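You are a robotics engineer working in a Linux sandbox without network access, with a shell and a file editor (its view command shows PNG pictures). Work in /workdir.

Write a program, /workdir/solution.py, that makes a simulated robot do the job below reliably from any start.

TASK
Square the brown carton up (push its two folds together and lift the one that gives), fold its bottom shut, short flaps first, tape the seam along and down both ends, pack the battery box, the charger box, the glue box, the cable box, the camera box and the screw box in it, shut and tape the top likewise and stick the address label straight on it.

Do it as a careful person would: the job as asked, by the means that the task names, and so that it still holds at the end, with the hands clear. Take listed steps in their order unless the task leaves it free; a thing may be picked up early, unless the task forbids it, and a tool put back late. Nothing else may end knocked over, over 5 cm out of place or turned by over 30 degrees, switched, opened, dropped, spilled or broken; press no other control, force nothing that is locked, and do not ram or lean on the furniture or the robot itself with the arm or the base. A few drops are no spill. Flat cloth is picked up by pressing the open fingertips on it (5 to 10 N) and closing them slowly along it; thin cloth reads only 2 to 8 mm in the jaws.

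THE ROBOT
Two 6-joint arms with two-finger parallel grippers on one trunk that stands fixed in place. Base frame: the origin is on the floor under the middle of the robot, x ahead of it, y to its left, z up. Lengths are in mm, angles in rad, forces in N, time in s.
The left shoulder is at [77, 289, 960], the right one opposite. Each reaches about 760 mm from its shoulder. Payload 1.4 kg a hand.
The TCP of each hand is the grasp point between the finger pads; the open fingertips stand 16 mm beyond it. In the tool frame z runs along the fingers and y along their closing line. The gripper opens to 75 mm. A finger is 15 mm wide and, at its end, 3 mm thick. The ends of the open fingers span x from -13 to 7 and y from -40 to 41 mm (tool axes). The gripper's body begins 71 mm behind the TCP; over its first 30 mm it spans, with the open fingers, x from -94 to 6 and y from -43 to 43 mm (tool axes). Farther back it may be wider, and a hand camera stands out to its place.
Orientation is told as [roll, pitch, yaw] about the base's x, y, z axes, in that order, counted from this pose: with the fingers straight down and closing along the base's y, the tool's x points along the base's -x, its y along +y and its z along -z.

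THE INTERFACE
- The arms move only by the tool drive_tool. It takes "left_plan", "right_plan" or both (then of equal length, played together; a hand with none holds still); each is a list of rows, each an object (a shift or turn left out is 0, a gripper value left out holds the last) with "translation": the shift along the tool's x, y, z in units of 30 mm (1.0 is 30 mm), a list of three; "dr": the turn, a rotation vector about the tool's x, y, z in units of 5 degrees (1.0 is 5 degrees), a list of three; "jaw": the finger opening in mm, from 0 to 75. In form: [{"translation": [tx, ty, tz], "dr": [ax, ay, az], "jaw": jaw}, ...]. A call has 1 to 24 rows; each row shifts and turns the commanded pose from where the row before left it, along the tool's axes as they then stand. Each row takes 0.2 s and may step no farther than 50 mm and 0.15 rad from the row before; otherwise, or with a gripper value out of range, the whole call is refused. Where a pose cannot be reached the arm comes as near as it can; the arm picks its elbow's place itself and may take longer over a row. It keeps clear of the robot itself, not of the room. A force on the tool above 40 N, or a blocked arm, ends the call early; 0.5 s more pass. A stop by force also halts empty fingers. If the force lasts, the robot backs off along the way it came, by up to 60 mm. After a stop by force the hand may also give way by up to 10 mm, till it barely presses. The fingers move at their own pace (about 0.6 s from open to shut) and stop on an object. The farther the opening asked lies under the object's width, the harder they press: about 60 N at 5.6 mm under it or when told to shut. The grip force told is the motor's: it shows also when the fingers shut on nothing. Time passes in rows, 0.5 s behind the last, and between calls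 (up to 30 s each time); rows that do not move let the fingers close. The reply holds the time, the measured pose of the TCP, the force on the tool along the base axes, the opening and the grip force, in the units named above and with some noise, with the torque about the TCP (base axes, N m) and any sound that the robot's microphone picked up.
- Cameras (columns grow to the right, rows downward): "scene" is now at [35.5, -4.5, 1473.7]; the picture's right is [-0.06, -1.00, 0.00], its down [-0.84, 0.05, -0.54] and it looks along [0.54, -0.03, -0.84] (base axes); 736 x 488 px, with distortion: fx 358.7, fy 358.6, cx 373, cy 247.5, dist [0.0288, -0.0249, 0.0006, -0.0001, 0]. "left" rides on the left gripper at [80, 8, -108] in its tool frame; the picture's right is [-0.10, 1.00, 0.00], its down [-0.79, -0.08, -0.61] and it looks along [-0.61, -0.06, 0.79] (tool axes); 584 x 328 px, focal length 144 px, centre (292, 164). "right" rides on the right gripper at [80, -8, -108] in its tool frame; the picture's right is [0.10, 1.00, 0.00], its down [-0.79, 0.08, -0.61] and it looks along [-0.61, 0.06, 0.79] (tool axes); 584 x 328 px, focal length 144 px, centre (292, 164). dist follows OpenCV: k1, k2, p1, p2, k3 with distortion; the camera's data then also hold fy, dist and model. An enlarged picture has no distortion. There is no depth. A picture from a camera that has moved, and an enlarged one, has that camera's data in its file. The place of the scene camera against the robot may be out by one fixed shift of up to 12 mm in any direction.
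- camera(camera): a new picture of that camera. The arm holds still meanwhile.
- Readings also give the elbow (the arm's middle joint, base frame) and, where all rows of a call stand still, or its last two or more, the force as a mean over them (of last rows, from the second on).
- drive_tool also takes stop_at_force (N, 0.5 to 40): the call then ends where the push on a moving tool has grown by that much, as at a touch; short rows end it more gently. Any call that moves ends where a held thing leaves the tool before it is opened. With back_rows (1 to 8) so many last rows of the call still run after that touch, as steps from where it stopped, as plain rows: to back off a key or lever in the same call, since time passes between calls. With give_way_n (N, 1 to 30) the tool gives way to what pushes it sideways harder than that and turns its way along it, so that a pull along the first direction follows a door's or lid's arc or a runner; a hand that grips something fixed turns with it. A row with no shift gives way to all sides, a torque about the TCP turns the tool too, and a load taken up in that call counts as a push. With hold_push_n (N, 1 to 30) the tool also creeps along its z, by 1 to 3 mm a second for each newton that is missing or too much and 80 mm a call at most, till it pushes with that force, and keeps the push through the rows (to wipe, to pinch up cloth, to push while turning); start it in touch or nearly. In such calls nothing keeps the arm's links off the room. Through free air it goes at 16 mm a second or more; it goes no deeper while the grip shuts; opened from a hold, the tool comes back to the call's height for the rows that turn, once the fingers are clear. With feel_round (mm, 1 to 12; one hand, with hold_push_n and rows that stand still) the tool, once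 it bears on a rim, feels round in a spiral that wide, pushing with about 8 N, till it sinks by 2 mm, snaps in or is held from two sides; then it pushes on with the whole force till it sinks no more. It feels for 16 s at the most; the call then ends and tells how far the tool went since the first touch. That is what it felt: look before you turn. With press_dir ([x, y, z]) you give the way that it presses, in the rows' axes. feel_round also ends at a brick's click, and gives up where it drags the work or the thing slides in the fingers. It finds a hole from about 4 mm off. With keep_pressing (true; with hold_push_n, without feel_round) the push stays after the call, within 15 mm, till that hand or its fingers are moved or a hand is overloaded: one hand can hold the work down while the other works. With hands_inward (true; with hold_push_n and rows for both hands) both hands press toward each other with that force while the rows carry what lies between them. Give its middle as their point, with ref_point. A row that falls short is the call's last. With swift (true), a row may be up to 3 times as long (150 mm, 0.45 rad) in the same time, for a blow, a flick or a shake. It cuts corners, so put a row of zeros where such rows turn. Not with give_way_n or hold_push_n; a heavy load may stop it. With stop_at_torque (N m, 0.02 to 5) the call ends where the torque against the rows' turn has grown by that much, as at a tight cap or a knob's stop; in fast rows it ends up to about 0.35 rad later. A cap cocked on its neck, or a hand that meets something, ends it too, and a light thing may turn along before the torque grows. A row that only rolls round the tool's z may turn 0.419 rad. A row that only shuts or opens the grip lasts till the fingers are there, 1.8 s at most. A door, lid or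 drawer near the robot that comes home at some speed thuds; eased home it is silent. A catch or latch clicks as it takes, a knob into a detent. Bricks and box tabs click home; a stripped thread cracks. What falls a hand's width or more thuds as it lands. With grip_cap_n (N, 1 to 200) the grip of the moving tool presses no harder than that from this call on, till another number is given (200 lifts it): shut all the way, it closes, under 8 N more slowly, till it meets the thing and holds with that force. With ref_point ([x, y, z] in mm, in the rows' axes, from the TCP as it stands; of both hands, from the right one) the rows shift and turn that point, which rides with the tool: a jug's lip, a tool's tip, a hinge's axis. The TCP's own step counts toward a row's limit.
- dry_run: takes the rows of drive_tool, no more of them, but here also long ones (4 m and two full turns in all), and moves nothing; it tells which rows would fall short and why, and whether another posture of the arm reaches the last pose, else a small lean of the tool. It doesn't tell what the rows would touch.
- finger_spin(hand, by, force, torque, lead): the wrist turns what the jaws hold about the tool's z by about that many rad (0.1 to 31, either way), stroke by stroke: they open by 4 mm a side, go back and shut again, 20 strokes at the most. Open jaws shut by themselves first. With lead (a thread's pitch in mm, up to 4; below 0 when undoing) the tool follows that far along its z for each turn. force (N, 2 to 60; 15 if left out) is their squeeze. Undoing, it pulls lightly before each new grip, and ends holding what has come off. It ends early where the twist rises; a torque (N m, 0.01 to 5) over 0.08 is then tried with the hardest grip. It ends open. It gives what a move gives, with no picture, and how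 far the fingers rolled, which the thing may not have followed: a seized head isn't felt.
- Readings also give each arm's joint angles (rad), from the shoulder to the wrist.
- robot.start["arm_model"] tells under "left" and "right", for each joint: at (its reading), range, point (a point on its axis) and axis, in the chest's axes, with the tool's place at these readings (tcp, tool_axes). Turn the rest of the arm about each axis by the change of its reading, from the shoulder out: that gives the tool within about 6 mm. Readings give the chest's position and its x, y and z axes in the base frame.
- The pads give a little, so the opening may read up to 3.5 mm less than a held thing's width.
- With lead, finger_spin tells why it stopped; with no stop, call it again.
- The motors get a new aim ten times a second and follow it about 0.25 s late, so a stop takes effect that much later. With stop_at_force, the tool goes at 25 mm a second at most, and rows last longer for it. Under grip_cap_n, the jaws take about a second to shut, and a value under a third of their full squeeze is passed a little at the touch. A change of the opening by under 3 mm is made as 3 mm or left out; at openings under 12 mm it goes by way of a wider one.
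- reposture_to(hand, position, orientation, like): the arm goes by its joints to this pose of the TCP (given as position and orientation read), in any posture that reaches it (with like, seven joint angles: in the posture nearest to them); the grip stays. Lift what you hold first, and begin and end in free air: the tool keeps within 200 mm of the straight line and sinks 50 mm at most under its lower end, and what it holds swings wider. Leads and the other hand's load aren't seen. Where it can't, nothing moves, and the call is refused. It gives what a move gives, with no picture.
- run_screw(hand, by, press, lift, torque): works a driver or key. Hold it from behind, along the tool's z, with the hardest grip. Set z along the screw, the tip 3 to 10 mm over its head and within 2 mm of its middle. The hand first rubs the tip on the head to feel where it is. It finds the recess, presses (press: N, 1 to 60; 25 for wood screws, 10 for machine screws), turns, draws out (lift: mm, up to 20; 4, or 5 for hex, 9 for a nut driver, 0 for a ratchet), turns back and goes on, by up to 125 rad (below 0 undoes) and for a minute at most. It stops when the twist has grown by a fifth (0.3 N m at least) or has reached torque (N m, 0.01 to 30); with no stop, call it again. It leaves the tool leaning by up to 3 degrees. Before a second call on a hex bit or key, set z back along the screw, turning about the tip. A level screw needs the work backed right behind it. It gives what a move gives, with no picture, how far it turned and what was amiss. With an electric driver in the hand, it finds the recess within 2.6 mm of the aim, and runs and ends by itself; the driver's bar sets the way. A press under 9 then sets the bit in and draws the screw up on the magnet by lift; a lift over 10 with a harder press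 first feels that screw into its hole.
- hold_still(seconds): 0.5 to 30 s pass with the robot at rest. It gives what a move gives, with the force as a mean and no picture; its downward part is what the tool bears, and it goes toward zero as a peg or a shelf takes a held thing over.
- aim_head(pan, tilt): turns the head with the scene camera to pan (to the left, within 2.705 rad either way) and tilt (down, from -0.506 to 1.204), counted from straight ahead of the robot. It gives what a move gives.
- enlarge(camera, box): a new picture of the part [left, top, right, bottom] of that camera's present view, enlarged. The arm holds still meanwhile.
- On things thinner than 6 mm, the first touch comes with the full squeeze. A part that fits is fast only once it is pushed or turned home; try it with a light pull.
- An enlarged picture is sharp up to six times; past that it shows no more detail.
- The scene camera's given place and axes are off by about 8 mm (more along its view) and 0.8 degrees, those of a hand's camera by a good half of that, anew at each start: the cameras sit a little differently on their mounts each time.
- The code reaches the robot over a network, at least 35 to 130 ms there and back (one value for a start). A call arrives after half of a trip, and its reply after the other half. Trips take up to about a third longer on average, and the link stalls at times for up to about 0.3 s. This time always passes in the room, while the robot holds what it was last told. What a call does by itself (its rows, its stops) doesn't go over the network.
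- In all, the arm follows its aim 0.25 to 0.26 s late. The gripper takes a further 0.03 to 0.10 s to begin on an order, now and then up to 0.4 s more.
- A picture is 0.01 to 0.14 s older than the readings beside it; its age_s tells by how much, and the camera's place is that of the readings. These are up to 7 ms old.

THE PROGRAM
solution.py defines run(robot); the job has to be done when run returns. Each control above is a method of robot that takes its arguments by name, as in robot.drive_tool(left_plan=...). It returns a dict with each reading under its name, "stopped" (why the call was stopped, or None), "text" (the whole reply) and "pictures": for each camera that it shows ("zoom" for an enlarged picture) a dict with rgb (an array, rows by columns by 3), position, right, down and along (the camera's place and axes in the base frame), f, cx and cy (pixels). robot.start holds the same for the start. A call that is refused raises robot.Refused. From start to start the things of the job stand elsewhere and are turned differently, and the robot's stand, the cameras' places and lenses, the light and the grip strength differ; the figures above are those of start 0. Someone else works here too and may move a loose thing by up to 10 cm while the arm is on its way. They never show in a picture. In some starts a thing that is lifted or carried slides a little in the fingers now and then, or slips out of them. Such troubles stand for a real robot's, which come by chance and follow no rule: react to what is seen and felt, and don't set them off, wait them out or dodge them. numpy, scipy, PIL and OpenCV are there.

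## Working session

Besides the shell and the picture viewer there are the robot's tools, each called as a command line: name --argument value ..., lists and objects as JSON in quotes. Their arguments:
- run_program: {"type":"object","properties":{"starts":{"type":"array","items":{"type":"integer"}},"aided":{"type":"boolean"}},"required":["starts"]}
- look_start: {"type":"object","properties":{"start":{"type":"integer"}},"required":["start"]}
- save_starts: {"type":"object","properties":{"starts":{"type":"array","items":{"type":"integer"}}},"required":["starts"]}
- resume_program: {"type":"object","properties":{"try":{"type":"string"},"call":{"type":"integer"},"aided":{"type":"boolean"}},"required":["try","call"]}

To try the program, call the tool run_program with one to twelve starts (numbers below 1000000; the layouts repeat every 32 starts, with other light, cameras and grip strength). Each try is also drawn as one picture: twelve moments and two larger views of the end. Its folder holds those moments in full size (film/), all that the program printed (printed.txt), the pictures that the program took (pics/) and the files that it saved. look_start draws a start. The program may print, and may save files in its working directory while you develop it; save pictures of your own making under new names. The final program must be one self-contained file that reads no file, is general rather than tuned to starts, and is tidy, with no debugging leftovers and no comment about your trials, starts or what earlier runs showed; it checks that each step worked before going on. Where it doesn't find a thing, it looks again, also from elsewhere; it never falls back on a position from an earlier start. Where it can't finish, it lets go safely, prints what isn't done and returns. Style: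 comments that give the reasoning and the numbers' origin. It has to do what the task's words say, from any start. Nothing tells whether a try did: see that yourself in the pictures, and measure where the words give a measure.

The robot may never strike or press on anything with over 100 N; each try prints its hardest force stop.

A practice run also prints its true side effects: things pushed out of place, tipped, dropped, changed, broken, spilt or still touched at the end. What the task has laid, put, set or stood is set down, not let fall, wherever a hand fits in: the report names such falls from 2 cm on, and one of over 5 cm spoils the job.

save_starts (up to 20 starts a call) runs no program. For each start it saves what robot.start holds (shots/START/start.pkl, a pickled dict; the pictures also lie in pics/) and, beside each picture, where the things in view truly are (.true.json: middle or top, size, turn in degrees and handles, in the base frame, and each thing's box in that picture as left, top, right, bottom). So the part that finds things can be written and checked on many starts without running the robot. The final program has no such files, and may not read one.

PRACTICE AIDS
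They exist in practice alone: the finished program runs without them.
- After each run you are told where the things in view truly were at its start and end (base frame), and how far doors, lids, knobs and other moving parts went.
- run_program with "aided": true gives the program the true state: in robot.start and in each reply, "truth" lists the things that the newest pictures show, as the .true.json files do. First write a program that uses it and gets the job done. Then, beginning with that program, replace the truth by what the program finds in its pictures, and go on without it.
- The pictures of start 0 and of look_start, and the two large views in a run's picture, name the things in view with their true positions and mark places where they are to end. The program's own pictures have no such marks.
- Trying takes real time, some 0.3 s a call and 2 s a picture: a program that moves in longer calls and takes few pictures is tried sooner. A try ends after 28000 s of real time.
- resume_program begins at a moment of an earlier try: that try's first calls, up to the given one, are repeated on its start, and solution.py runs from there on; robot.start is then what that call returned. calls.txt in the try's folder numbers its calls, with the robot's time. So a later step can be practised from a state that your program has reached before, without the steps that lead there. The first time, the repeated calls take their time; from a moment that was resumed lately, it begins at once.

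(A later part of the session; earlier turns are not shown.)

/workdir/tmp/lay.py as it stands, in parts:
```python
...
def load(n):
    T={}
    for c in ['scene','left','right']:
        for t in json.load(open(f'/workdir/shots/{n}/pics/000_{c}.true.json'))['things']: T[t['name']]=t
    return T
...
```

```bash
cd /workdir && cat src/dbg.py tmp/x_a.py rs.sh mk.sh; sed -n 325,375p runs/072_start0/log.txt | cut -c1-330
```

```text
# ======== development logging (never part of the final file)
import copy, pickle, time, traceback
np.set_printoptions(precision=1, suppress=True, linewidth=250)
LOGF = open('log.txt', 'w'); REC = {'views': {}, 'fits': [], 'states': []}; TRUTH = {}; NOW = {'n': 0, 't': 0, 'depth': 0}
def log(*a):
    print(f"[{NOW['n']:3d} {NOW['t']:4.0f}]" + ' ' * NOW['depth'], *a, file=LOGF, flush=True)
class Spy:
    def __init__(s, robot): s._r = robot; s.start = robot.start; s.Refused = robot.Refused
    def __getattr__(s, name):
        f = getattr(s._r, name)
        def g(**k):
            r = f(**k); NOW['n'] += 1; NOW['t'] = r.get('t', NOW['t'])
            for t in r.get('truth', []): TRUTH[t['name'].replace('brown carton ', '')] = dict(t, n=NOW['n'])
            return r
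        return g
def true_of(name):
    if name == 'carton':
        s = ''
        if 'inside' in TRUTH: s += f"inside {TRUTH['inside'].get('top')} {TRUTH['inside'].get('yaw')} "
        for k, t in TRUTH.items():
            if 'now' in t and t['n'] == NOW['n'] and k != 'back wall': s += ''.join(w[0] for w in k.replace(' flap', '').split()) + f"={t['now']:.0f} "
        return s
    t = TRUTH.get({'gun': 'red tape gun', 'slip': 'red tape gun', 'label': 'address label'}.get(name, name + ' box'))
    return t and f"{t.get('centre')} {t.get('yaw')} tilt {t.get('tilt')} @{t['n']}"
_look = Scene.look
def look(self, camera, box=None):
    v = _look(self, camera, box); v.n = NOW['n']
    REC['views'][v.n] = {k: x for k, x in vars(v).items() if k not in ('rgb', 'light', 'tint', 'matches')}; REC['grey'] = self.grey
    return v
Scene.look = look
_fit = fit
def fit(world, views, names, free, plays):
    before = copy.deepcopy(world); t0 = time.process_time(); share = _fit(world, views, names, free, plays)
    REC['fits'].append((NOW['n'], before, [v.n for v in views], names, free, plays, share, copy.deepcopy(world)))
    if len(names) == 1: log(f'FIT {names[0]} {share:.2f}', [v.n for v in views], world[names[0]], '| true', true_of(names[0]))
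    else: log(f'FIT {share:.2f} cpu {time.process_time() - t0:.1f}', {k: world[k] for k in free if k in ERRORS})
    return share
WATCH = []
def true_roller(arms):
    g = TRUTH['red tape gun']; p, R = arms.pose('right'); c = np.array(g['centre']); d = unit(c - g['handles'][0]); z = -R[:, 2]; z = unit(z - d * (z @ d))
    gx = from_rotvec(-z * math.atan2(18, 93.5)) @ d
    return c + 141.5 * gx - 50.5 * np.cross(z, gx), gx
def watch_carton(arms): return '| ' + true_of('carton')
def watch_roller(arms):
    t = TRUTH['inside']; K = turn(Z, wrap(t['yaw'], 180) + 90); p, gx = true_roller(arms); g = K.T @ gx
    return f"| roller {np.round(K.T @ (p - t['top'])).astype(int)} g{math.degrees(math.atan2(g[1], -g[2])):.0f} skew{math.degrees(g[0]):.0f} in {t['top']} {t['yaw']}"
def lead_of(arms, h, sent):
    q = joints_for(h, *sent); d = apart(sent, read_pose(arms.reply, h))[0]
    j = 0 if q is None else np.abs(q - read_joints(arms.reply, h)).max()
    return f' LEAD{d:.0f}/{j:.2f}' if (d > 78 or j > 0.19) and np.any(arms.arm[h].push) else ''
_send = Arms.send
def send(self, commands, jaw, options):
    try: _send(self, commands, jaw, options)
    finally:
        r = self.reply
        log(f'm{len(commands) - 1}', *(f"{h[0]}:{np.round(self.spot(h)).astype(int)} lag{np.round(self.lag(h)).astype(int)} P{np.round(self.arm[h].push).astype(int)} w{self.width(h):.0f}{lead_of(self, h, commands[-1][h])}" for h in commands[0]),
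            r['stopped'] or '', *(v for k, v in r.items() if 'sound' in k or 'heard' in k or 'reach' in k), *(w(self) for w in WATCH))
Arms.send = send
def traced(name, f):
    def g(self, *a, **k):
        log('>', name, *(x for x in a if isinstance(x, (str, int)) or (isinstance(x, np.ndarray) and x.size < 5))); NOW['depth'] += 1
        try: return f(self, *a, **k)
        except Exception as e:
            log('EXC', name, repr(e)); raise
        finally: NOW['depth'] -= 1
    return g
for _n in ('look_round make_room take put park slide_flat hold_ledge square_once carry draw_in fold_short_flaps crease_long_flaps see_gun_in_hand shut_long_flaps lay_tape tape pack '
           'take_label stick_label return_gun back_off').split():
    if hasattr(Job, _n): setattr(Job, _n, traced(_n, getattr(Job, _n)))
STOP_AFTER = None
_attempt = Job.attempt
def attempt(self, name, step):
    log('=====', name)
    REC['states'].append((NOW['n'], name, pickle.dumps((self.world, {h: vars(a) for h, a in self.arms.arm.items()}, self.scene.on_table, self.scene.feeder, self.scene.grey,
                                                        self.held, self.packed, self.gun_home, self.plan and {k: v for k, v in vars(self.plan).items() if k != 'scene'}))))
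    try: ok = _attempt(self, name, step)
    except Exception:
        log(traceback.format_exc()); print(traceback.format_exc()[-700:]); ok = False
    if name == 'look round' and ok:
        REC['world'] = copy.deepcopy(self.world); p = self.plan
        log('PLAN', p.tipping, p.taping, p.packing, p.squaring, 'table', self.world['table'].ravel(), 'board', self.world['board'])
        for k in ('carton', 'gun', 'label', *BOXES): log(k, self.world[k][:3], true_of(k))
    pickle.dump(REC, open('rec.pkl', 'wb'))
    return ok and name != STOP_AFTER
Job.attempt = attempt
OLD = None
_steps = Job.steps
def steps(self):
    s = _steps(self)
    if not OLD: return s
    import base64
    world, arm, self.scene.on_table, self.scene.feeder, self.scene.grey, self.held, self.packed, self.gun_home, plan = pickle.loads(base64.b64decode(OLD[2]))
    self.world.update(world); self.plan = Plan.__new__(Plan); vars(self.plan).update(plan, scene=self.scene)
    for h in HANDS:
        vars(self.arms.arm[h]).update(arm[h]); log(h, 'off', apart(self.arms.pose(h), self.arms.goal(h)))
    self.scene.aim(*HEAD[0])
    return s[[name for name, _ in s].index(OLD[1]):]
Job.steps = steps
_run = run
def run(robot):
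    _run(Spy(robot))
_sg=Job.see_gun_in_hand
def see_gun_in_hand(self):
    r=_sg(self);self.scene.look('scene');WATCH[:]=[watch_roller];return r
Job.see_gun_in_hand=see_gun_in_hand
_put=Job.put
def put(self,*a):
    WATCH[:]=[];_put(self,*a)
Job.put=put
_tp=Scene.sees_tape
def sees_tape(self,top):
    r=_tp(self,top);log('TAPE',r,np.round(self.dbg*100));return r
Scene.sees_tape=sees_tape
_fs=Job.fold
def fold(self,*a):
    _fs(self,*a);log('FOLDED',true_of('carton'))
Job.fold=fold
#!/bin/bash
# rs.sh RUN "step name" [files]: build for resume_program at the start of that step of that run (prints the call number)
cd /workdir; t=$1; s=$2; shift; shift
python3 - "$t" "$s" <<'P'
import pickle,base64,sys,glob
d=glob.glob(f'/workdir/runs/{sys.argv[1]}*')[0]
n,name,st=[x for x in pickle.load(open(d+'/rec.pkl','rb'))['states'] if x[1]==sys.argv[2]][0]
open('/workdir/tmp/old.py','w').write(f'OLD={(n,name,base64.b64encode(st))!r}\n');print(d,'call',n)
P
./mk.sh src/dbg.py tmp/old.py "$@"
#!/bin/bash
# mk.sh [extra files]: build solution.py from src (+ dev extras)
cd /workdir; ./build.sh src/core.py src/bot.py src/things.py src/see.py src/find.py src/room.py src/poses.py src/scene.py src/plan.py src/job.py "$@"
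[291  527]   m1 l:[389  75 894] lag[ 1  1 -1] P[-1 -8  1] w0 r:[ 363 -169  894] lag[ 1  0 -1] P[1 8 1] w0 
[292  529]   m5 l:[378  61 893] lag[-2  0  0] P[ 1 -8  1] w0 r:[ 402 -184  891] lag[2 1 2] P[-1  8  1] w0 
[293  530]   m5 l:[365  41 893] lag[-1  0  0] P[ 3 -8  1] w0 r:[ 444 -193  892] lag[-1  1  1] P[-3  8  1] w0 
[294  532]   m5 l:[352  16 892] lag[ 0 -2  1] P[ 4 -7  1] w0 r:[ 480 -195  891] lag[1 0 2] P[-4  7  1] w0 
[295  534]   m5 l:[344 -16 892] lag[ 0 -1  1] P[ 6 -6  1] w0 r:[ 513 -197  890] lag[2 3 3] P[-6  6  1] w0 
[296  535]   m1 l:[346 -15 889] lag[-1 -2 -3] P[ 6 -6  0] w0 r:[ 514 -197  887] lag[ 1  3 -1] P[-6  6  0] w0 
[297  536]   m4 l:[344 -14 885] lag[ 1 -2  1] P[0 0 0] w0 r:[ 518 -197  882] lag[-3  4  4] P[0 0 0] w0 
[298  538]   m5 l:[316  13 885] lag[ 0 -1  1] P[0 0 0] w0 r:[ 542 -223  883] lag[1 1 3] P[0 0 0] w0 
[299  542]  m21 l:[151 543 982] lag[1 0 2] P[0 0 0] w0 
[300  547]  m21 r:[ 152 -542  985] lag[ 0 -1 -1] P[0 0 0] w0 
[301  547]  FIT carton 0.99 [301] [ 430.1 -103.8   43.7   90.1   86.9   52.7   84.9   52.1    1.6   -1.5    2.9    0.9    1. ] | true inside [433.0, -100.0, 921.0] -46.0 
[301  547]  > take gun
[302  551]   m14 r:[ 366 -706  807] lag[1 0 1] P[0 0 0] w45 
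[303  551]   FIT gun 0.98 [303] [ 413.6 -670.1   19.6] | true [415.0, -663.0, 769.0] 20.0 tilt 0 @303
[304  552]   m2 r:[ 363 -707  779] lag[2 1 2] P[0 0 0] w45 
[305  553]   m1 r:[ 364 -705  778] lag[0 0 3] P[0 0 0] w45 
[306  554]   m1 r:[ 364 -705  779] lag[ 1 -1  2] P[0 0 0] w45 
[307  555]   m1 r:[ 365 -704  780] lag[ 0 -1  1] P[0 0 0] w45 
[308  556]   m4 r:[ 366 -706  759] lag[-1  0 -6] P[0 0 0] w45 
[309  557]   m1 r:[ 361 -703  748] lag[ 4 -2  5] P[0 0 0] w45 
[310  558]   m1 r:[ 363 -705  749] lag[2 0 4] P[0 0 0] w22 
[311  559]   m1 r:[ 362 -705  748] lag[ 2 -1  5] P[0 0 0] w22 
[312  560]   m6 r:[ 363 -705  806] lag[ 1 -1  2] P[0 0 0] w22 
[313  560]  FIT carton 0.99 [313] [ 430.2 -103.6   43.7   90.1   86.9   52.7   84.6   52.1    1.6   -1.4    2.9    0.9    1. ] | true inside [433.0, -100.0, 921.0] -46.0 
[313  560]  > lay_tape
[314  566]   m24 r:[ 622 -550  937] lag[ 34 241 143] P[0 0 0] w22 
[315  571]   m21 r:[ 656 -310 1077] lag[0 0 3] P[0 0 0] w22 
[315  571]   > shut_long_flaps [ 430.2 -103.6   43.7]
[316  577]    m24 l:[ 430   54 1027] lag[ -30 -125  -21] P[0 0 0] w75 
[317  578]    m5 l:[ 397  -67 1001] lag[ 3 -4  5] P[0 0 0] w75 
[318  578]    FIT carton 0.99 [318] [ 430.4 -103.7   43.7   90.1   86.9   52.7   84.6   52.1    1.6   -1.4    2.9    0.9    1. ] | true inside [433.0, -100.0, 921.0] -46.0 lb=90 fb=53 bb=53 lw=90 rb=90 
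[319  579]    m1 l:[ 400  -70 1006] lag[-1 -1  0] P[0 0 0] w75 
[320  581]    m4 l:[402 -74 982] lag[-3  3 -7] P[0 0 0] w68 
[321  582]    m2 l:[396 -68 957] lag[ 3 -3  6] P[ 0  0 -5] w58 
[322  583]    m3 l:[392 -63 933] lag[ 7 -8 16] P[ 0  0 -9] w48 
[323  584]    m3 l:[399 -72 926] lag[0 1 5] P[  2  -2 -13] w42 LEAD78/0.14 
[324  585]    m2 l:[402 -74 926] lag[-3  3  0] P[  2  -2 -13] w42 LEAD83/0.15 
[325  586]    m2 l:[402 -74 926] lag[-3  3  0] P[  2  -2 -13] w42 LEAD83/0.15 
[326  588]   m4 r:[ 634 -289 1043] lag[1 1 3] P[0 0 0] w22 
[326  588]   > see_gun_in_hand
[328  588]    FIT slip 0.76 [327, 328] [ 0.3  1.  -4.2  0.1 -1.  -0.3] | true [612.0, -287.0, 986.0] 134.0 tilt 90 @328
[330  589]   m3 r:[ 523 -219  873] lag[4 0 2] P[0 0 0] w22  | roller [ -11 -139  -42] g27 skew-0 in [433.0, -100.0, 921.0] -46.0
[331  590]   m1 r:[ 526 -218  874] lag[ 1 -1  1] P[0 0 0] w22  | roller [ -12 -141  -40] g26 skew-1 in [433.0, -100.0, 921.0] -46.0
[332  591]   m3 r:[ 510 -197  877] lag[11 -7 -2] P[-3  3  0] w22  rip | roller [  -8 -119  -39] g27 skew-1 in [433.0, -100.0, 921.0] -46.0
[333  592]   m2 r:[ 504 -185  876] lag[11 -7 -1] P[-3  3  0] w22  | roller [  -4 -104  -39] g27 skew-1 in [433.0, -100.0, 921.0] -46.0
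[334  594]   m7 r:[ 494 -174  924] lag[13 -8 -6] P[-3  3  1] w22  rip | roller [ -3 -90   9] g28 skew-1 in [433.0, -100.0, 921.0] -46.0
[335  596]   m3 r:[ 462 -145  936] lag[ 35 -25 -12] P[-3  3  1] w22  rip | roller [ -5 -46  21] g33 skew-3 in [433.0, -100.0, 921.0] -46.0
[336  598]   m10 r:[ 455 -131  935] lag[ 9 -1  7] P[-1  1 -4] w22  | roller [ -3 -29  21] g24 skew-2 in [433.0, -100.0, 921.0] -46.0
[337  600]   m4 r:[ 449 -118  935] lag[2 0 1] P[-1  1 -6] w22  snap, rip | roller [  3 -16  20] g20 skew-0 in [433.0, -100.0, 921.0] -46.0
[338  602]   m6 r:[426 -94 935] lag[0 1 0] P[-1  1 -6] w22  rip | roller [ 4 17 20] g20 skew0 in [433.0, -100.0, 921.0] -46.0
[339  603]   m4 l:[398 -70 967] lag[ 1 -1  0] P[0 0 0] w42  | roller [ 4 17 20] g20 skew0 in [433.0, -100.0, 921.0] -46.0
```

```bash
cd /workdir && sed -n 376,430p runs/072_start0/log.txt | cut -c1-260; ls runs/072_start0 runs/072_start0/film
```

```text
[340  607]   m15 l:[459 -35 959] lag[-1 -2  1] P[0 0 0] w0  | roller [ 2 19 21] g20 skew-0 in [433.0, -100.0, 921.0] -46.0
[341  608]   m6 l:[453 -33 926] lag[ 4 -3  0] P[  0   0 -13] w0 LEAD84/0.20  | roller [ 2 19 21] g20 skew-0 in [433.0, -100.0, 921.0] -46.0
[342  609]   m2 l:[453 -33 927] lag[ 4 -3  0] P[  0   0 -13] w0 LEAD82/0.20  | roller [ 2 19 21] g20 skew-0 in [433.0, -100.0, 921.0] -46.0
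[343  610]   m2 l:[453 -33 927] lag[ 4 -3  0] P[  0   0 -13] w0 LEAD81/0.20  | roller [ 2 19 21] g20 skew-0 in [433.0, -100.0, 921.0] -46.0
[344  613]   m10 r:[398 -69 935] lag[ 2 -1  0] P[-1  1 -6] w22  rip, rip | roller [-1 56 20] g10 skew-0 in [433.0, -100.0, 921.0] -46.0
[345  616]   m10 r:[372 -43 935] lag[ 4 -2  0] P[-1  1 -6] w22  rip, rip | roller [-2 90 20] g0 skew-0 in [433.0, -100.0, 921.0] -46.0
[346  620]   m17 r:[353 -19 937] lag[ 2 -4 -2] P[-1  1 -6] w22  rip | roller [  2 122  19] g-25 skew0 in [433.0, -100.0, 921.0] -46.0
[347  624]   m17 r:[332   3 937] lag[ 2 -5 -1] P[-1  1 -6] w22  rip, rip | roller [ -1 151  18] g-50 skew-0 in [433.0, -100.0, 921.0] -46.0
[348  625]   m4 r:[324   9 937] lag[ 1 -5  0] P[-1  1 -4] w22  | roller [  0 161  18] g-55 skew0 in [433.0, -100.0, 921.0] -46.0
[349  626]   m1 r:[317  16 932] lag[ 6 -9  6] P[-1  1 -4] w22  | roller [ -1 172  13] g-53 skew0 in [433.0, -100.0, 921.0] -46.0
[350  627]   m1 r:[310  22 920] lag[ 10 -13  17] P[-1  1 -4] w22  | roller [ -3 181  -1] g-52 skew-0 in [433.0, -100.0, 921.0] -46.0
[351  628]   m6 r:[309  15 912] lag[0 6 3] P[ 3 -3 -1] w22  | roller [ -6 180  -8] g-59 skew-1 in [433.0, -100.0, 921.0] -46.0
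[352  630]   m3 r:[311  18 900] lag[2 2 0] P[ 3 -3 -1] w22  rip | roller [ -3 180 -20] g-58 skew-1 in [433.0, -100.0, 921.0] -46.0
[353  631]   m4 r:[313  19 874] lag[1 1 1] P[ 3 -3 -1] w22  rip | roller [ -1 179 -46] g-58 skew-1 in [433.0, -100.0, 921.0] -46.0
[354  633]   m5 r:[296  40 877] lag[ 1 -2 -2] P[0 0 0] w22  | roller [  1 204 -43] g-45 skew-0 in [433.0, -100.0, 921.0] -46.0
[355  635]   m8 r:[285  57 879] lag[ 0 -7 -7] P[0 0 0] w22  | roller [  2 223 -41] g-25 skew-0 in [433.0, -100.0, 921.0] -46.0
[356  637]   m10 r:[283  52 988] lag[ 0 -4 -3] P[0 0 0] w22  snap | roller [  0 221  67] g-25 skew0 in [433.0, -100.0, 921.0] -46.0
[357  639]   m5 l:[458  -6 967] lag[-1  0  0] P[0 0 0] w0  | roller [  0 221  68] g-25 skew0 in [433.0, -100.0, 921.0] -46.0
[358  644]  m22 l:[150 544 981] lag[ 1 -1  3] P[0 0 0] w0  | roller [  0 221  68] g-25 skew0 in [433.0, -100.0, 921.0] -46.0
[358  644]  > put right [ 413.6 -670.1   19.6]
[359  651]   m24 r:[329 -67 967] lag[ 235 -602 -143] P[0 0 0] w22 
[360  656]   m24 r:[ 501 -199  977] lag[  63 -470 -153] P[0 0 0] w22 
[361  662]   m24 r:[ 549 -652  931] lag[  16  -16 -107] P[0 0 0] w22 
[362  663]   m5 r:[ 561 -672  823] lag[3 3 1] P[0 0 0] w22 
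[363  664]   m4 r:[ 561 -673  783] lag[3 4 0] P[0 0 0] w22 
[364  665]   m1 r:[ 564 -671  782] lag[0 3 1] P[0 0 0] w22 
[365  667]   m4 r:[ 564 -669  770] lag[ 0  1 -3] P[0 0 0] w22 
[366  667]   m1 r:[ 365 -704  747] lag[ 0 -1  0] P[0 0 0] w38 
[367  669]   m4 r:[ 365 -703  800] lag[-1 -2  2] P[0 0 0] w38 
[368  669]   FIT gun 0.98 [368] [ 411.7 -668.6   19.4] | true [413.0, -662.0, 769.0] 19.0 tilt 0 @368
[369  672]  m14 r:[ 150 -544  986] lag[ 2  1 -2] P[0 0 0] w0 
[370  672]  FIT carton 0.90 [370] [400.5 -68.4  46.1  89.5  90.   88.5  90.1  87.9   1.   -3.    2.9   1.2   1. ] | true inside [403.0, -64.0, 921.0] -44.0 
[371  672]  TAPE False [ 1. 17. 16. 15. 14. 13. 10.  9.  8. 14. 13.]
[371  672]  EXC tape Failed('the tape does not run along the seam and down both ends')
[371  672] > back_off
[372  674]  m3 l:[149 542 979] lag[0 0 2] P[0 0 0] w0 r:[ 148 -544  988] lag[ 2  0 -1] P[0 0 0] w0 
[373  675]  m4 l:[ 149  544 1018] lag[ 0 -1  3] P[0 0 0] w0 
[374  676]  m1 r:[ 148 -544  988] lag[ 2  0 -1] P[0 0 0] w0 
[374  676] > tape
[375  677]  m1 l:[151 545 980] lag[ 0 -2  4] P[0 0 0] w0 
[376  677]  FIT carton 0.93 [376] [400.2 -68.1  46.1  89.4  90.   87.6  89.7  85.7   1.2  -3.    2.9   1.3   1. ] | true inside [403.0, -64.0, 921.0] -44.0 
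[376  677]  > carry
[377  681]   m18 l:[281  47 886] lag[ 1 -2  0] P[0 0 0] w0 
[378  686]   m21 r:[ 517 -178  885] lag[ 1 -3  1] P[0 0 0] w0 
[380  686]   FIT carton 0.79 [379, 380] [401.1 -65.8  46.2  88.3  90.   87.6  89.7  85.7   1.2  -3.    2.9   1.3   1. ] | true inside [403.0, -64.0, 921.0] -44.0 lb=90 fb=90 lw=90 lt=1 rt=-0 rw=90 rb=90 
[381  687]   m1 l:[300  32 886] lag[ 0 -1  0] P[0 0 0] w0 r:[ 502 -161  884] lag[ 0 -2  2] P[0 0 0] w0 
[382  688]   m1 r:[ 501 -162  886] lag[ 1 -1  0] P[0 0 0] w0 
[383  689]   m3 l:[311  22 885] lag[ 0 -1  1] P[0 0 0] w0 r:[ 491 -155  887] lag[ 0  3 -1] P[0 0 0] w0 
[384  691]   m4 l:[313  20 888] lag[-1 -1 -2] P[ 6 -6  0] w0 r:[ 488 -153  886] lag[2 2 0] P[-6  6  0] w0 
[385  691]   m1 l:[313  23 891] lag[-1 -3  2] P[ 6 -6  1] w0 r:[ 488 -152  893] lag[2 1 0] P[-6  6  1] w0 
[386  692]   m2 l:[319  13 891] lag[ 1 -2  2] P[ 6 -6  1] w0 r:[ 496 -160  893] lag[ 0 -2  0] P[-6  6  1] w0 
[387  693]   m2 l:[327   4 890] lag[ 2 -2  3] P[ 6 -6  1] w0 r:[ 500 -172  891] lag[3 0 2] P[-6  6  1] w0 
[388  694]   m2 l:[335  -6 889] lag[ 2 -2  4] P[ 6 -6  1] w0 r:[ 507 -183  891] lag[2 0 2] P[-6  6  1] w0 
[389  695]   m2 l:[343 -15 891] lag[ 1 -2  2] P[ 6 -6  1] w0 r:[ 514 -193  891] lag[ 1 -1  2] P[-6  6  1] w0 
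[390  696]   m1 l:[343 -16 887] lag[ 1  0 -1] P[ 6 -6  0] w0 r:[ 516 -194  886] lag[0 0 0] P[-6  6  0] w0 
runs/072_start0:
calls.txt
film
film.png
log.txt
pics
printed.txt
rec.pkl
solution.py

runs/072_start0/film:
00_0s.png
01_40s.png
02_80s.png
03_123s.png
04_182s.png
05_258s.png
06_367s.png
07_513s.png
08_691s.png
09_787s.png
10_910s.png
11_1021s.png
```

```bash
cd /workdir && for s in 19 25 26; do echo "--- $s"; grep -n -A16 'FIT slip' runs/072_start$s/log.txt | cut -c1-230 | grep -v '^--' | head -36; done
```

```text
--- 19
360:[329  588]    FIT slip 0.73 [328, 329] [-1.9 -1.3 -2.3 -1.3 -0.8  1.7] | true [620.0, -293.0, 984.0] 133.0 tilt 90 @329
361-[331  589]   m2 r:[ 529 -221  870] lag[-2  0  5] P[0 0 0] w22  | roller [  -4 -150  -45] g25 skew0 in [436.0, -104.0, 921.0] -46.0
362-[332  590]   m1 r:[ 528 -222  874] lag[-2  1  1] P[0 0 0] w22  | roller [  -4 -149  -42] g25 skew0 in [436.0, -104.0, 921.0] -46.0
363-[333  591]   m3 r:[ 510 -201  877] lag[ 9 -6 -2] P[-3  3  0] w22  | roller [  -3 -126  -38] g26 skew-0 in [436.0, -104.0, 921.0] -46.0
364-[334  592]   m2 r:[ 513 -197  877] lag[ 2  0 -2] P[-3  3  0] w22  rip | roller [  -1 -127  -41] g25 skew0 in [436.0, -104.0, 921.0] -46.0
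365-[335  594]   m7 r:[ 509 -191  920] lag[ 6 -5 -2] P[-3  3  1] w22  | roller [   1 -118    2] g26 skew-0 in [436.0, -104.0, 921.0] -46.0
366-[336  595]   m2 r:[ 482 -164  939] lag[ 29 -26 -15] P[-3  3  1] w22  rip | roller [  1 -77  21] g30 skew-2 in [436.0, -104.0, 921.0] -46.0
367-[337  597]   m9 r:[ 465 -151  936] lag[14 -4  6] P[-1  1 -4] w22  | roller [ -2 -54  22] g25 skew-2 in [436.0, -104.0, 921.0] -46.0
368-[338  599]   m5 r:[ 457 -132  935] lag[ 8 -4  1] P[-1  1 -6] w22  snap, rip | roller [  4 -36  20] g21 skew-1 in [436.0, -104.0, 921.0] -46.0
369-[339  601]   m6 r:[ 435 -108  935] lag[ 5 -4  0] P[-1  1 -6] w22  rip | roller [ 7 -3 20] g20 skew0 in [436.0, -104.0, 921.0] -46.0
370-[340  602]   m4 l:[401 -75 961] lag[-2  1  4] P[0 0 0] w42  | roller [ 7 -3 20] g20 skew0 in [436.0, -104.0, 921.0] -46.0
371-[341  606]   m14 l:[457 -38 957] lag[ 0 -1  3] P[0 0 0] w0  | roller [ 5 -2 20] g21 skew-0 in [436.0, -104.0, 921.0] -46.0
372-[342  608]   m6 l:[455 -34 926] lag[ 2 -4  0] P[  0   0 -13] w0  | roller [ 5 -2 20] g21 skew-0 in [436.0, -104.0, 921.0] -46.0
373-[343  608]   m2 l:[454 -34 926] lag[ 3 -4  0] P[  0   0 -13] w0  | roller [ 5 -2 20] g21 skew-0 in [436.0, -104.0, 921.0] -46.0
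374-[344  610]   m2 l:[454 -34 926] lag[ 3 -4  0] P[  0   0 -13] w0  | roller [ 5 -2 20] g21 skew-0 in [436.0, -104.0, 921.0] -46.0
375-[345  612]   m10 r:[408 -82 935] lag[ 7 -5  1] P[-1  1 -6] w22  rip, rip | roller [ 4 34 20] g10 skew-0 in [436.0, -104.0, 921.0] -46.0
376-[346  615]   m10 r:[385 -55 935] lag[ 6 -6  0] P[-1  1 -6] w22  rip, rip | roller [ 6 70 20] g1 skew0 in [436.0, -104.0, 921.0] -46.0
457:[420  745]    FIT slip 0.76 [419, 420] [-1.2 -1.2 -1.9 -1.3 -1.1  1.5] | true [622.0, -290.0, 983.0] 134.0 tilt 90 @420
458-[422  746]   m2 r:[ 530 -219  872] lag[-3  1  3] P[0 0 0] w22  | roller [  -6 -150  -44] g25 skew0 in [436.0, -102.0, 921.0] -45.0
459-[423  747]   m3 r:[ 512 -199  873] lag[ 7 -6  2] P[-3  3  0] w22  | roller [  -6 -127  -44] g26 skew-1 in [436.0, -102.0, 921.0] -45.0
460-[424  748]   m2 r:[ 512 -193  873] lag[ 3 -3  2] P[-3  3  0] w22  rip | roller [  -2 -123  -44] g26 skew-1 in [436.0, -102.0, 921.0] -45.0
461-[425  750]   m7 r:[ 515 -190  917] lag[-2 -2  1] P[-3  3  1] w22  rip | roller [   2 -123    1] g25 skew0 in [436.0, -102.0, 921.0] -45.0
462-[426  751]   m1 r:[ 509 -188  924] lag[ 4 -5  0] P[-3  3  1] w22  | roller [  -1 -118    6] g25 skew-0 in [436.0, -102.0, 921.0] -45.0
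463-[427  752]   m1 r:[ 490 -173  938] lag[ 22 -20 -10] P[-3  3  1] w22  | roller [ -3 -91  22] g30 skew-2 in [436.0, -102.0, 921.0] -45.0
464-[428  754]   m8 r:[ 475 -159  935] lag[12 -6  7] P[-1  1 -4] w22  | roller [ -5 -68  21] g24 skew-2 in [436.0, -102.0, 921.0] -45.0
465-[429  756]   m6 r:[ 463 -137  934] lag[ 4 -3  1] P[-1  1 -6] w22  rip | roller [  4 -43  20] g21 skew-0 in [436.0, -102.0, 921.0] -45.0
466-[430  758]   m6 r:[ 440 -112  934] lag[ 1 -3  0] P[-1  1 -6] w22  rip | roller [  3 -11  20] g20 skew-0 in [436.0, -102.0, 921.0] -45.0
467-[431  759]   m4 l:[399 -71 964] lag[-2 -1  0] P[0 0 0] w42  | roller [  5 -10  21] g20 skew0 in [436.0, -102.0, 921.0] -45.0
468-[432  763]   m14 l:[455 -36 958] lag[ 0 -1  2] P[0 0 0] w0  | roller [  4 -10  20] g20 skew-0 in [436.0, -102.0, 921.0] -45.0
469-[433  764]   m6 l:[451 -33 926] lag[ 3 -4  0] P[  0   0 -13] w0 LEAD83/0.20  | roller [ 2 -9 21] g20 skew-1 in [436.0, -102.0, 921.0] -45.0
470-[434  765]   m2 l:[451 -33 926] lag[ 3 -4  1] P[  0   0 -13] w0 LEAD83/0.20  | roller [ 2 -9 21] g20 skew-1 in [436.0, -102.0, 921.0] -45.0
471-[435  766]   m2 l:[452 -32 926] lag[ 3 -5  0] P[  0   0 -13] w0 LEAD84/0.20  | roller [  3 -10  20] g20 skew-0 in [436.0, -102.0, 921.0] -45.0
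472-[436  769]   m10 r:[412 -85 934] lag[ 4 -6  0] P[-1  1 -6] w22  rip, rip | roller [ 2 29 20] g10 skew-0 in [436.0, -102.0, 921.0] -45.0
473-[437  772]   m10 r:[388 -61 935] lag[ 2 -6 -1] P[-1  1 -6] w22  rip, rip | roller [ 2 64 20] g0 skew-0 in [436.0, -102.0, 921.0] -45.0
819:[761 1341]    FIT slip 0.78 [760, 761] [-4.6 -1.2  2.1 -0.4 -1.8  0.9] | true [626.0, -292.0, 898.0] 132.0 tilt 91 @761
820-[763 1343]   m3 r:[ 529 -221  786] lag[-2  0  6] P[0 0 0] w22  | roller [ 129 -167   43] g18 skew-17 in [404.0, -50.0, 748.0] -89.0
--- 25
357:[321  568]    FIT slip 0.79 [320, 321] [-0.6 -0.5 -4.   0.1 -1.2  0.6] | true [634.0, -273.0, 984.0] 133.0 tilt 91 @321
358-[323  570]   m2 r:[ 539 -203  874] lag[-2  0  1] P[0 0 0] w22  | roller [  -8 -147  -41] g25 skew0 in [447.0, -90.0, 921.0] -44.0
359-[324  571]   m3 r:[ 521 -183  873] lag[ 8 -6  2] P[-3  3  0] w22  | roller [  -7 -123  -44] g26 skew-0 in [447.0, -90.0, 921.0] -44.0
360-[325  572]   m2 r:[ 517 -174  874] lag[ 7 -6  1] P[-3  3  0] w22  | roller [  -3 -115  -43] g26 skew-0 in [447.0, -90.0, 921.0] -44.0
361-[326  574]   m7 r:[ 512 -168  920] lag[ 6 -5 -2] P[-3  3  1] w22  rip | roller [  -2 -104    4] g27 skew-0 in [447.0, -90.0, 921.0] -44.0
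362-[327  575]   m2 r:[ 491 -149  939] lag[ 22 -18 -15] P[-3  3  1] w22  | roller [ -5 -74  22] g29 skew-2 in [447.0, -90.0, 921.0] -44.0
363-[328  577]   m8 r:[ 475 -136  935] lag[12 -4  7] P[-1  1 -4] w22  | roller [ -6 -53  21] g24 skew-2 in [447.0, -90.0, 921.0] -44.0
364-[329  579]   m6 r:[ 463 -114  935] lag[ 2 -1  0] P[-1  1 -6] w22  snap, rip | roller [  1 -28  20] g20 skew-0 in [447.0, -90.0, 921.0] -44.0
365-[330  581]   m6 r:[438 -90 935] lag[ 1 -2  0] P[-1  1 -6] w22  rip | roller [ 2  6 19] g19 skew-0 in [447.0, -90.0, 921.0] -44.0
366-[331  582]   m4 l:[405 -59 966] lag[-1 -1 -1] P[0 0 0] w42  | roller [ 2  6 19] g19 skew-0 in [447.0, -90.0, 921.0] -44.0
367-[332  586]   m14 l:[460 -21 959] lag[ 0 -3  1] P[0 0 0] w0  | roller [ 2  6 19] g19 skew-0 in [447.0, -90.0, 921.0] -44.0
368-[333  588]   m6 l:[455 -18 925] lag[ 5 -5  1] P[  0   0 -13] w0 LEAD83/0.20  | roller [ 2  9 21] g20 skew-0 in [447.0, -90.0, 921.0] -44.0
369-[334  589]   m2 l:[455 -19 925] lag[ 5 -5  0] P[  0   0 -13] w0 LEAD83/0.20  | roller [ 2  9 21] g20 skew-0 in [447.0, -90.0, 921.0] -44.0
370-[335  590]   m2 l:[455 -18 925] lag[ 5 -5  0] P[  0   0 -13] w0 LEAD83/0.20  | roller [ 2  9 21] g20 skew-0 in [447.0, -90.0, 921.0] -44.0
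371-[336  592]   m10 r:[411 -66 935] lag[ 2 -2  1] P[-1  1 -6] w22  rip, rip | roller [-2 42 20] g10 skew-1 in [447.0, -90.0, 921.0] -44.0
372-[337  595]   m10 r:[386 -42 935] lag[ 2 -2  0] P[-1  1 -6] w22  rip, rip | roller [ 0 76 20] g-1 skew0 in [447.0, -90.0, 921.0] -44.0
373-[338  599]   m17 r:[365 -21 935] lag[ 1 -3  0] P[-1  1 -6] w22  rip | roller [ -2 106  19] g-26 skew-0 in [447.0, -90.0, 921.0] -44.0
456:[414  729]    FIT slip 0.78 [413, 414] [ 0.9 -0.2 -1.8  0.1 -0.9  0.8] | true [626.0, -283.0, 984.0] 131.0 tilt 91 @414
457-[416  730]   m2 r:[ 533 -209  874] lag[-1  0  1] P[0 0 0] w22  | roller [ -10 -145  -42] g25 skew0 in [446.0, -93.0, 921.0] -46.0
458-[417  732]   m3 r:[ 517 -192  876] lag[ 8 -4 -1] P[-3  3  0] w22  rip | roller [ -10 -124  -39] g27 skew-1 in [446.0, -93.0, 921.0] -46.0
459-[418  733]   m2 r:[ 520 -188  876] lag[ 1  1 -1] P[-3  3  0] w22  | roller [  -4 -124  -41] g25 skew0 in [446.0, -93.0, 921.0] -46.0
460-[419  735]   m7 r:[ 516 -181  919] lag[ 6 -5 -1] P[-3  3  1] w22  | roller [  -3 -116    3] g26 skew0 in [446.0, -93.0, 921.0] -46.0
461-[420  736]   m2 r:[ 485 -158  937] lag[ 32 -22 -13] P[-3  3  1] w22  rip | roller [ -9 -76  22] g31 skew-3 in [446.0, -93.0, 921.0] -46.0
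462-[421  738]   m9 r:[ 478 -143  936] lag[10 -2  6] P[-1  1 -4] w22  | roller [ -4 -57  22] g24 skew-2 in [446.0, -93.0, 921.0] -46.0
463-[422  740]   m5 r:[ 469 -126  934] lag[ 3 -1  2] P[-1  1 -6] w22  rip | roller [  2 -42  19] g19 skew-0 in [446.0, -93.0, 921.0] -46.0
464-[423  742]   m6 r:[ 446 -101  935] lag[ 0 -1 -2] P[-1  1 -6] w22  rip | roller [ 2 -5 20] g20 skew0 in [446.0, -93.0, 921.0] -46.0
465-[424  743]   m4 l:[403 -64 966] lag[ 0  1 -2] P[0 0 0] w42  | roller [ 1 -5 20] g20 skew0 in [446.0, -93.0, 921.0] -46.0
466-[425  746]   m14 l:[461 -26 959] lag[ 0 -2  1] P[0 0 0] w0  | roller [ 1 -6 19] g19 skew-0 in [446.0, -93.0, 921.0] -46.0
467-[426  748]   m6 l:[457 -23 926] lag[ 5 -5  0] P[  0   0 -13] w0 LEAD83/0.20  | roller [ 1 -6 19] g19 skew-0 in [446.0, -93.0, 921.0] -46.0
468-[427  749]   m2 l:[457 -23 926] lag[ 5 -5  0] P[  0   0 -13] w0 LEAD84/0.20  | roller [ 1 -6 19] g19 skew-0 in [446.0, -93.0, 921.0] -46.0
469-[428  750]   m2 l:[456 -23 926] lag[ 5 -5  0] P[  0   0 -13] w0 LEAD83/0.20  | roller [ 0 -6 19] g19 skew-0 in [446.0, -93.0, 921.0] -46.0
470-[429  753]   m10 r:[416 -77 935] lag[ 4 -2  0] P[-1  1 -6] w22  rip, rip | roller [-2 31 19] g10 skew-0 in [446.0, -93.0, 921.0] -46.0
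471-[430  756]   m10 r:[393 -51 935] lag[ 3 -2  0] P[-1  1 -6] w22  rip, rip | roller [-1 66 19] g-0 skew0 in [446.0, -93.0, 921.0] -46.0
472-[431  760]   m17 r:[373 -30 935] lag[ 2 -2  0] P[-1  1 -6] w22  rip | roller [-2 95 20] g-26 skew0 in [446.0, -93.0, 921.0] -46.0
--- 26
289:[265  486]    FIT slip 0.81 [264, 265] [-1.9 -0.6 -0.9 -0.4 -1.3  0.5] | true [580.0, -322.0, 987.0] 128.0 tilt 91 @265
290-[267  487]   m2 r:[ 501 -238  874] lag[-2  0  1] P[0 0 0] w22  | roller [  -6 -149  -44] g25 skew-0 in [409.0, -122.0, 921.0] -50.0
291-[268  488]   m3 r:[ 487 -217  876] lag[ 6 -6 -1] P[-3  3  0] w22  rip | roller [  -3 -128  -42] g26 skew-1 in [409.0, -122.0, 921.0] -50.0
292-[269  489]   m2 r:[ 489 -214  875] lag[ 0 -1  0] P[-3  3  0] w22  | roller [   2 -128  -42] g24 skew0 in [409.0, -122.0, 921.0] -50.0
293-[270  491]   m7 r:[ 483 -207  919] lag[ 5 -7 -1] P[-3  3  1] w22  | roller [   0 -118    1] g26 skew-1 in [409.0, -122.0, 921.0] -50.0
294-[271  492]   m2 r:[ 456 -182  937] lag[ 27 -25 -13] P[-3  3  1] w22  snap, rip | roller [ -4 -78  21] g30 skew-3 in [409.0, -122.0, 921.0] -50.0
295-[272  494]   m9 r:[ 444 -164  937] lag[12 -7  5] P[-1  1 -4] w22  | roller [ -3 -53  21] g25 skew-2 in [409.0, -122.0, 921.0] -50.0
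296-[273  496]   m5 r:[ 434 -145  935] lag[ 7 -5  2] P[-1  1 -6] w22  rip | roller [  2 -34  21] g21 skew-1 in [409.0, -122.0, 921.0] -50.0
297-[274  498]   m6 r:[ 414 -120  936] lag[ 5 -4  0] P[-1  1 -6] w22  rip | roller [ 4 -2 21] g21 skew-1 in [409.0, -122.0, 921.0] -50.0
298-[275  499]   m4 l:[378 -84 963] lag[2 1 1] P[0 0 0] w42  | roller [ 4 -2 21] g21 skew-1 in [409.0, -122.0, 921.0] -50.0
299-[276  503]   m14 l:[441 -49 966] lag[-1 -3 -6] P[0 0 0] w0  | roller [ 1 -1 20] g21 skew-1 in [409.0, -122.0, 921.0] -50.0
300-[277  505]   m6 l:[442 -43 925] lag[-2 -9  1] P[  0   0 -13] w0  | roller [ 2 -2 20] g20 skew-1 in [409.0, -122.0, 921.0] -50.0
301-[278  506]   m2 l:[442 -43 925] lag[-1 -9  0] P[  0   0 -13] w0  | roller [ 2 -2 20] g20 skew-1 in [409.0, -122.0, 921.0] -50.0
302-[279  506]   m2 l:[442 -43 925] lag[-1 -9  0] P[  0   0 -13] w0  | roller [ 2 -2 20] g20 skew-1 in [409.0, -122.0, 921.0] -50.0
303-[280  509]   m10 r:[389 -92 935] lag[ 7 -6  0] P[-1  1 -6] w22  rip, rip | roller [ 2 35 20] g11 skew-1 in [409.0, -122.0, 921.0] -50.0
304-[281  512]   m10 r:[369 -64 936] lag[ 3 -7  0] P[-1  1 -6] w22  rip, rip | roller [ 5 69 20] g1 skew-0 in [409.0, -122.0, 921.0] -50.0
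305-[282  516]   m17 r:[349 -43 937] lag[ 3 -7 -1] P[-1  1 -6] w22  rip | roller [ 2 98 19] g-25 skew-0 in [409.0, -122.0, 921.0] -50.0
```

```bash
cd /workdir && ls shots/0 shots/0/pics; python3 -c "
import json,glob
for f in sorted(glob.glob('shots/0/pics/*scene*.true.json')):
    d=json.load(open(f))
    for t in (d if isinstance(d,list) else d.get('things',d)): print(t)
" | cut -c1-300; grep -n '=====' runs/072_start{0,19,25,26}/log.txt | grep 'tape the'; cat tmp/b1.py | head -40; cat tmp/ed.py
```

```text
shots/0:
pics
start.pkl

shots/0/pics:
000_left.json
000_left.png
000_left.true.json
000_right.json
000_right.png
000_right.true.json
000_scene.json
000_scene.png
000_scene.true.json
{'name': 'battery box', 'centre': [346.0, 21.0, 749.0], 'size': [88.0, 52.0, 18.0], 'yaw': -77.0, 'tilt': 0, 'foot_top_z': [740.0, 758.0], 'box': [337, 290, 382, 324]}
{'name': 'brown carton inside', 'top': [457.0, -125.0, 828.0], 'size': [228.0, 158.0], 'yaw': -102.0}
{'name': 'charger box', 'centre': [384.0, 131.0, 757.0], 'size': [72.0, 46.0, 34.0], 'yaw': -24.0, 'tilt': 0, 'foot_top_z': [740.0, 774.0], 'box': [292, 273, 327, 313]}
{'name': 'glue box', 'centre': [626.0, 223.0, 753.0], 'size': [104.0, 30.0, 26.0], 'yaw': -175.0, 'tilt': 0, 'foot_top_z': [740.0, 766.0]}
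{'name': 'cable box', 'centre': [577.0, 56.0, 752.0], 'size': [84.0, 44.0, 24.0], 'yaw': -111.0, 'tilt': 0, 'foot_top_z': [740.0, 764.0], 'box': [332, 210, 362, 236]}
{'name': 'camera box', 'centre': [453.0, 259.0, 751.0], 'size': [56.0, 42.0, 22.0], 'yaw': 21.0, 'tilt': 0, 'foot_top_z': [740.0, 762.0], 'box': [244, 259, 266, 284]}
{'name': 'screw box', 'centre': [490.0, 66.0, 750.0], 'size': [58.0, 38.0, 20.0], 'yaw': -156.0, 'tilt': 0, 'foot_top_z': [740.0, 760.0], 'box': [331, 238, 352, 267]}
{'name': 'address label', 'centre': [674.0, 63.0, 815.0], 'size': [76.0, 114.0, 0.0], 'yaw': -78.0, 'tilt': 0, 'foot_top_z': [814.0, 816.0], 'box': [322, 158, 359, 197]}
{'name': 'brown carton left bottom flap', 'centre': [420.0, -82.0, 749.0], 'handles': [[380.0, -101.0, 750.0]], 'moves': 'turns', 'axis': [-0.2, -0.98, 0.03], 'pivot': [462.0, -90.0, 749.0], 'now': 0.0, 'shut_open': [90.0, 0.0], 'box': [365, 256, 438, 297]}
{'name': 'brown carton front bottom flap', 'centre': [409.0, -115.0, 742.0], 'handles': [[383.0, -70.0, 742.0]], 'moves': 'turns', 'axis': [0.2, 0.98, 0.0], 'pivot': [451.0, -124.0, 742.0], 'now': 0.0, 'shut_open': [90.0, 0.0], 'box': [365, 282, 468, 305]}
{'name': 'brown carton back bottom flap', 'centre': [375.0, -282.0, 752.0], 'handles': [[333.0, -313.0, 752.0]], 'moves': 'turns', 'axis': [-0.2, -0.98, 0.0], 'pivot': [417.0, -290.0, 752.0], 'now': 0.0, 'shut_open': [90.0, 0.0], 'box': [440, 270, 549, 315]}
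{'name': 'brown carton left wall', 'centre': [508.0, -100.0, 749.0], 'moves': 'turns', 'axis': [-0.98, 0.2, 0.0], 'pivot': [491.0, -183.0, 750.0], 'now': 2.0, 'shut_open': [90.0, 0.0], 'box': [370, 224, 402, 259]}
{'name': 'brown carton back wall', 'centre': [467.0, -300.0, 752.0], 'moves': 'turns', 'axis': [-0.98, 0.2, 0.0], 'pivot': [443.0, -418.0, 750.0], 'now': 178.0, 'shut_open': [90.0, 0.0], 'box': [466, 232, 547, 279]}
{'name': 'brown carton left top flap', 'centre': [596.0, -118.0, 749.0], 'handles': [[630.0, -125.0, 749.0]], 'moves': 'turns', 'axis': [0.2, 0.98, -0.03], 'pivot': [554.0, -109.0, 749.0], 'now': 0.0, 'shut_open': [90.0, 0.0], 'box': [377, 198, 415, 224]}
{'name': 'label feeder', 'centre': [700.0, 68.0, 777.0], 'size': [120.0, 118.0, 75.0], 'yaw': -78.0, 'tilt': 0, 'foot_top_z': [740.0, 815.0], 'box': [314, 151, 365, 207]}
runs/072_start0/log.txt:313:[280  513] ===== tape the bottom
runs/072_start19/log.txt:310:[283  515] ===== tape the bottom
runs/072_start19/log.txt:767:[713 1268] ===== tape the top
runs/072_start25/log.txt:306:[274  496] ===== tape the bottom
runs/072_start25/log.txt:768:[710 1255] ===== tape the top
runs/072_start26/log.txt:238:[218  414] ===== tape the bottom
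runs/072_start26/log.txt:608:[567 1027] ===== tape the top
exec(open('tmp/v2.py').read())
np.set_printoptions(precision=3, suppress=True, linewidth=200)
def lead(name,hand,pose,push,point=TIP,load=(0,np.zeros(3))):
    a=Arm.__new__(Arm);a.hand=hand;a.load=load;a.point=point;q=joints_for(hand,*pose)
    if q is None: print(name,'no');return
    b=a.bend(q,vec(*push));p0=pose_for(hand,q);p1=pose_for(hand,q+b)
    print(f'{name:28s}{hand:6s} maxj {np.abs(b).max():.3f} lead {apart(p0,p1)[0]:.0f} slack {slack(q):.2f} {slack(q+b):.2f}')
T=vec(435,-105,44);K=turn(Z,44)
for top in TOP.values():
    lead('straddle','left',straddle_pose(T,top,0),K@PIN_PUSH,TIP_CORNER)
    lead('pin','left',pin_pose(T,top,0),PIN_PUSH[2]*Z)
for P in (vec(470,-160,0),vec(470,-60,0),vec(500,-200,8)):
    lead('ledge','left',ledge_pose(P,-129,TABLE),LEDGE_PUSH,TIP_CORNER)
    lead('wedge','right',lifting_pose(P,0),(0,5,-4))
P=vec(400,-50,0)
for top in TOP.values():
  for h in HANDS:
    for a in (15,30,45,60,90): lead(f'long {a} 8N',h,long_flap_pose(h,P,top,a),8*vec(SIDE[h]*cos(a),0,-sin(a)))
for tp in (1,3):
  for pl in (P,T):
    for h in HANDS:
      for lean in ((40,42),(55,42),(25,42),(40,58),(10,58),(70,42)):
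        lead(f'poke {tp} {pl[2]} {lean}',h,poke_pose(h,moving_way(pl,pl,tp)[0],lean),turn(Z,pl[2])@Y*-SIDE[h]*10)
def sub(f,a,b,n=1):
    s=open(f'/workdir/src/{f}.py').read();assert s.count(a)==n,(f,a,s.count(a));open(f'/workdir/src/{f}.py','w').write(s.replace(a,b))
def between(f,a,b,new):
    s=open(f'/workdir/src/{f}.py').read();i=s.index(a);j=s.index(b,i+1);open(f'/workdir/src/{f}.py','w').write(s[:i]+new+s[j:])
```

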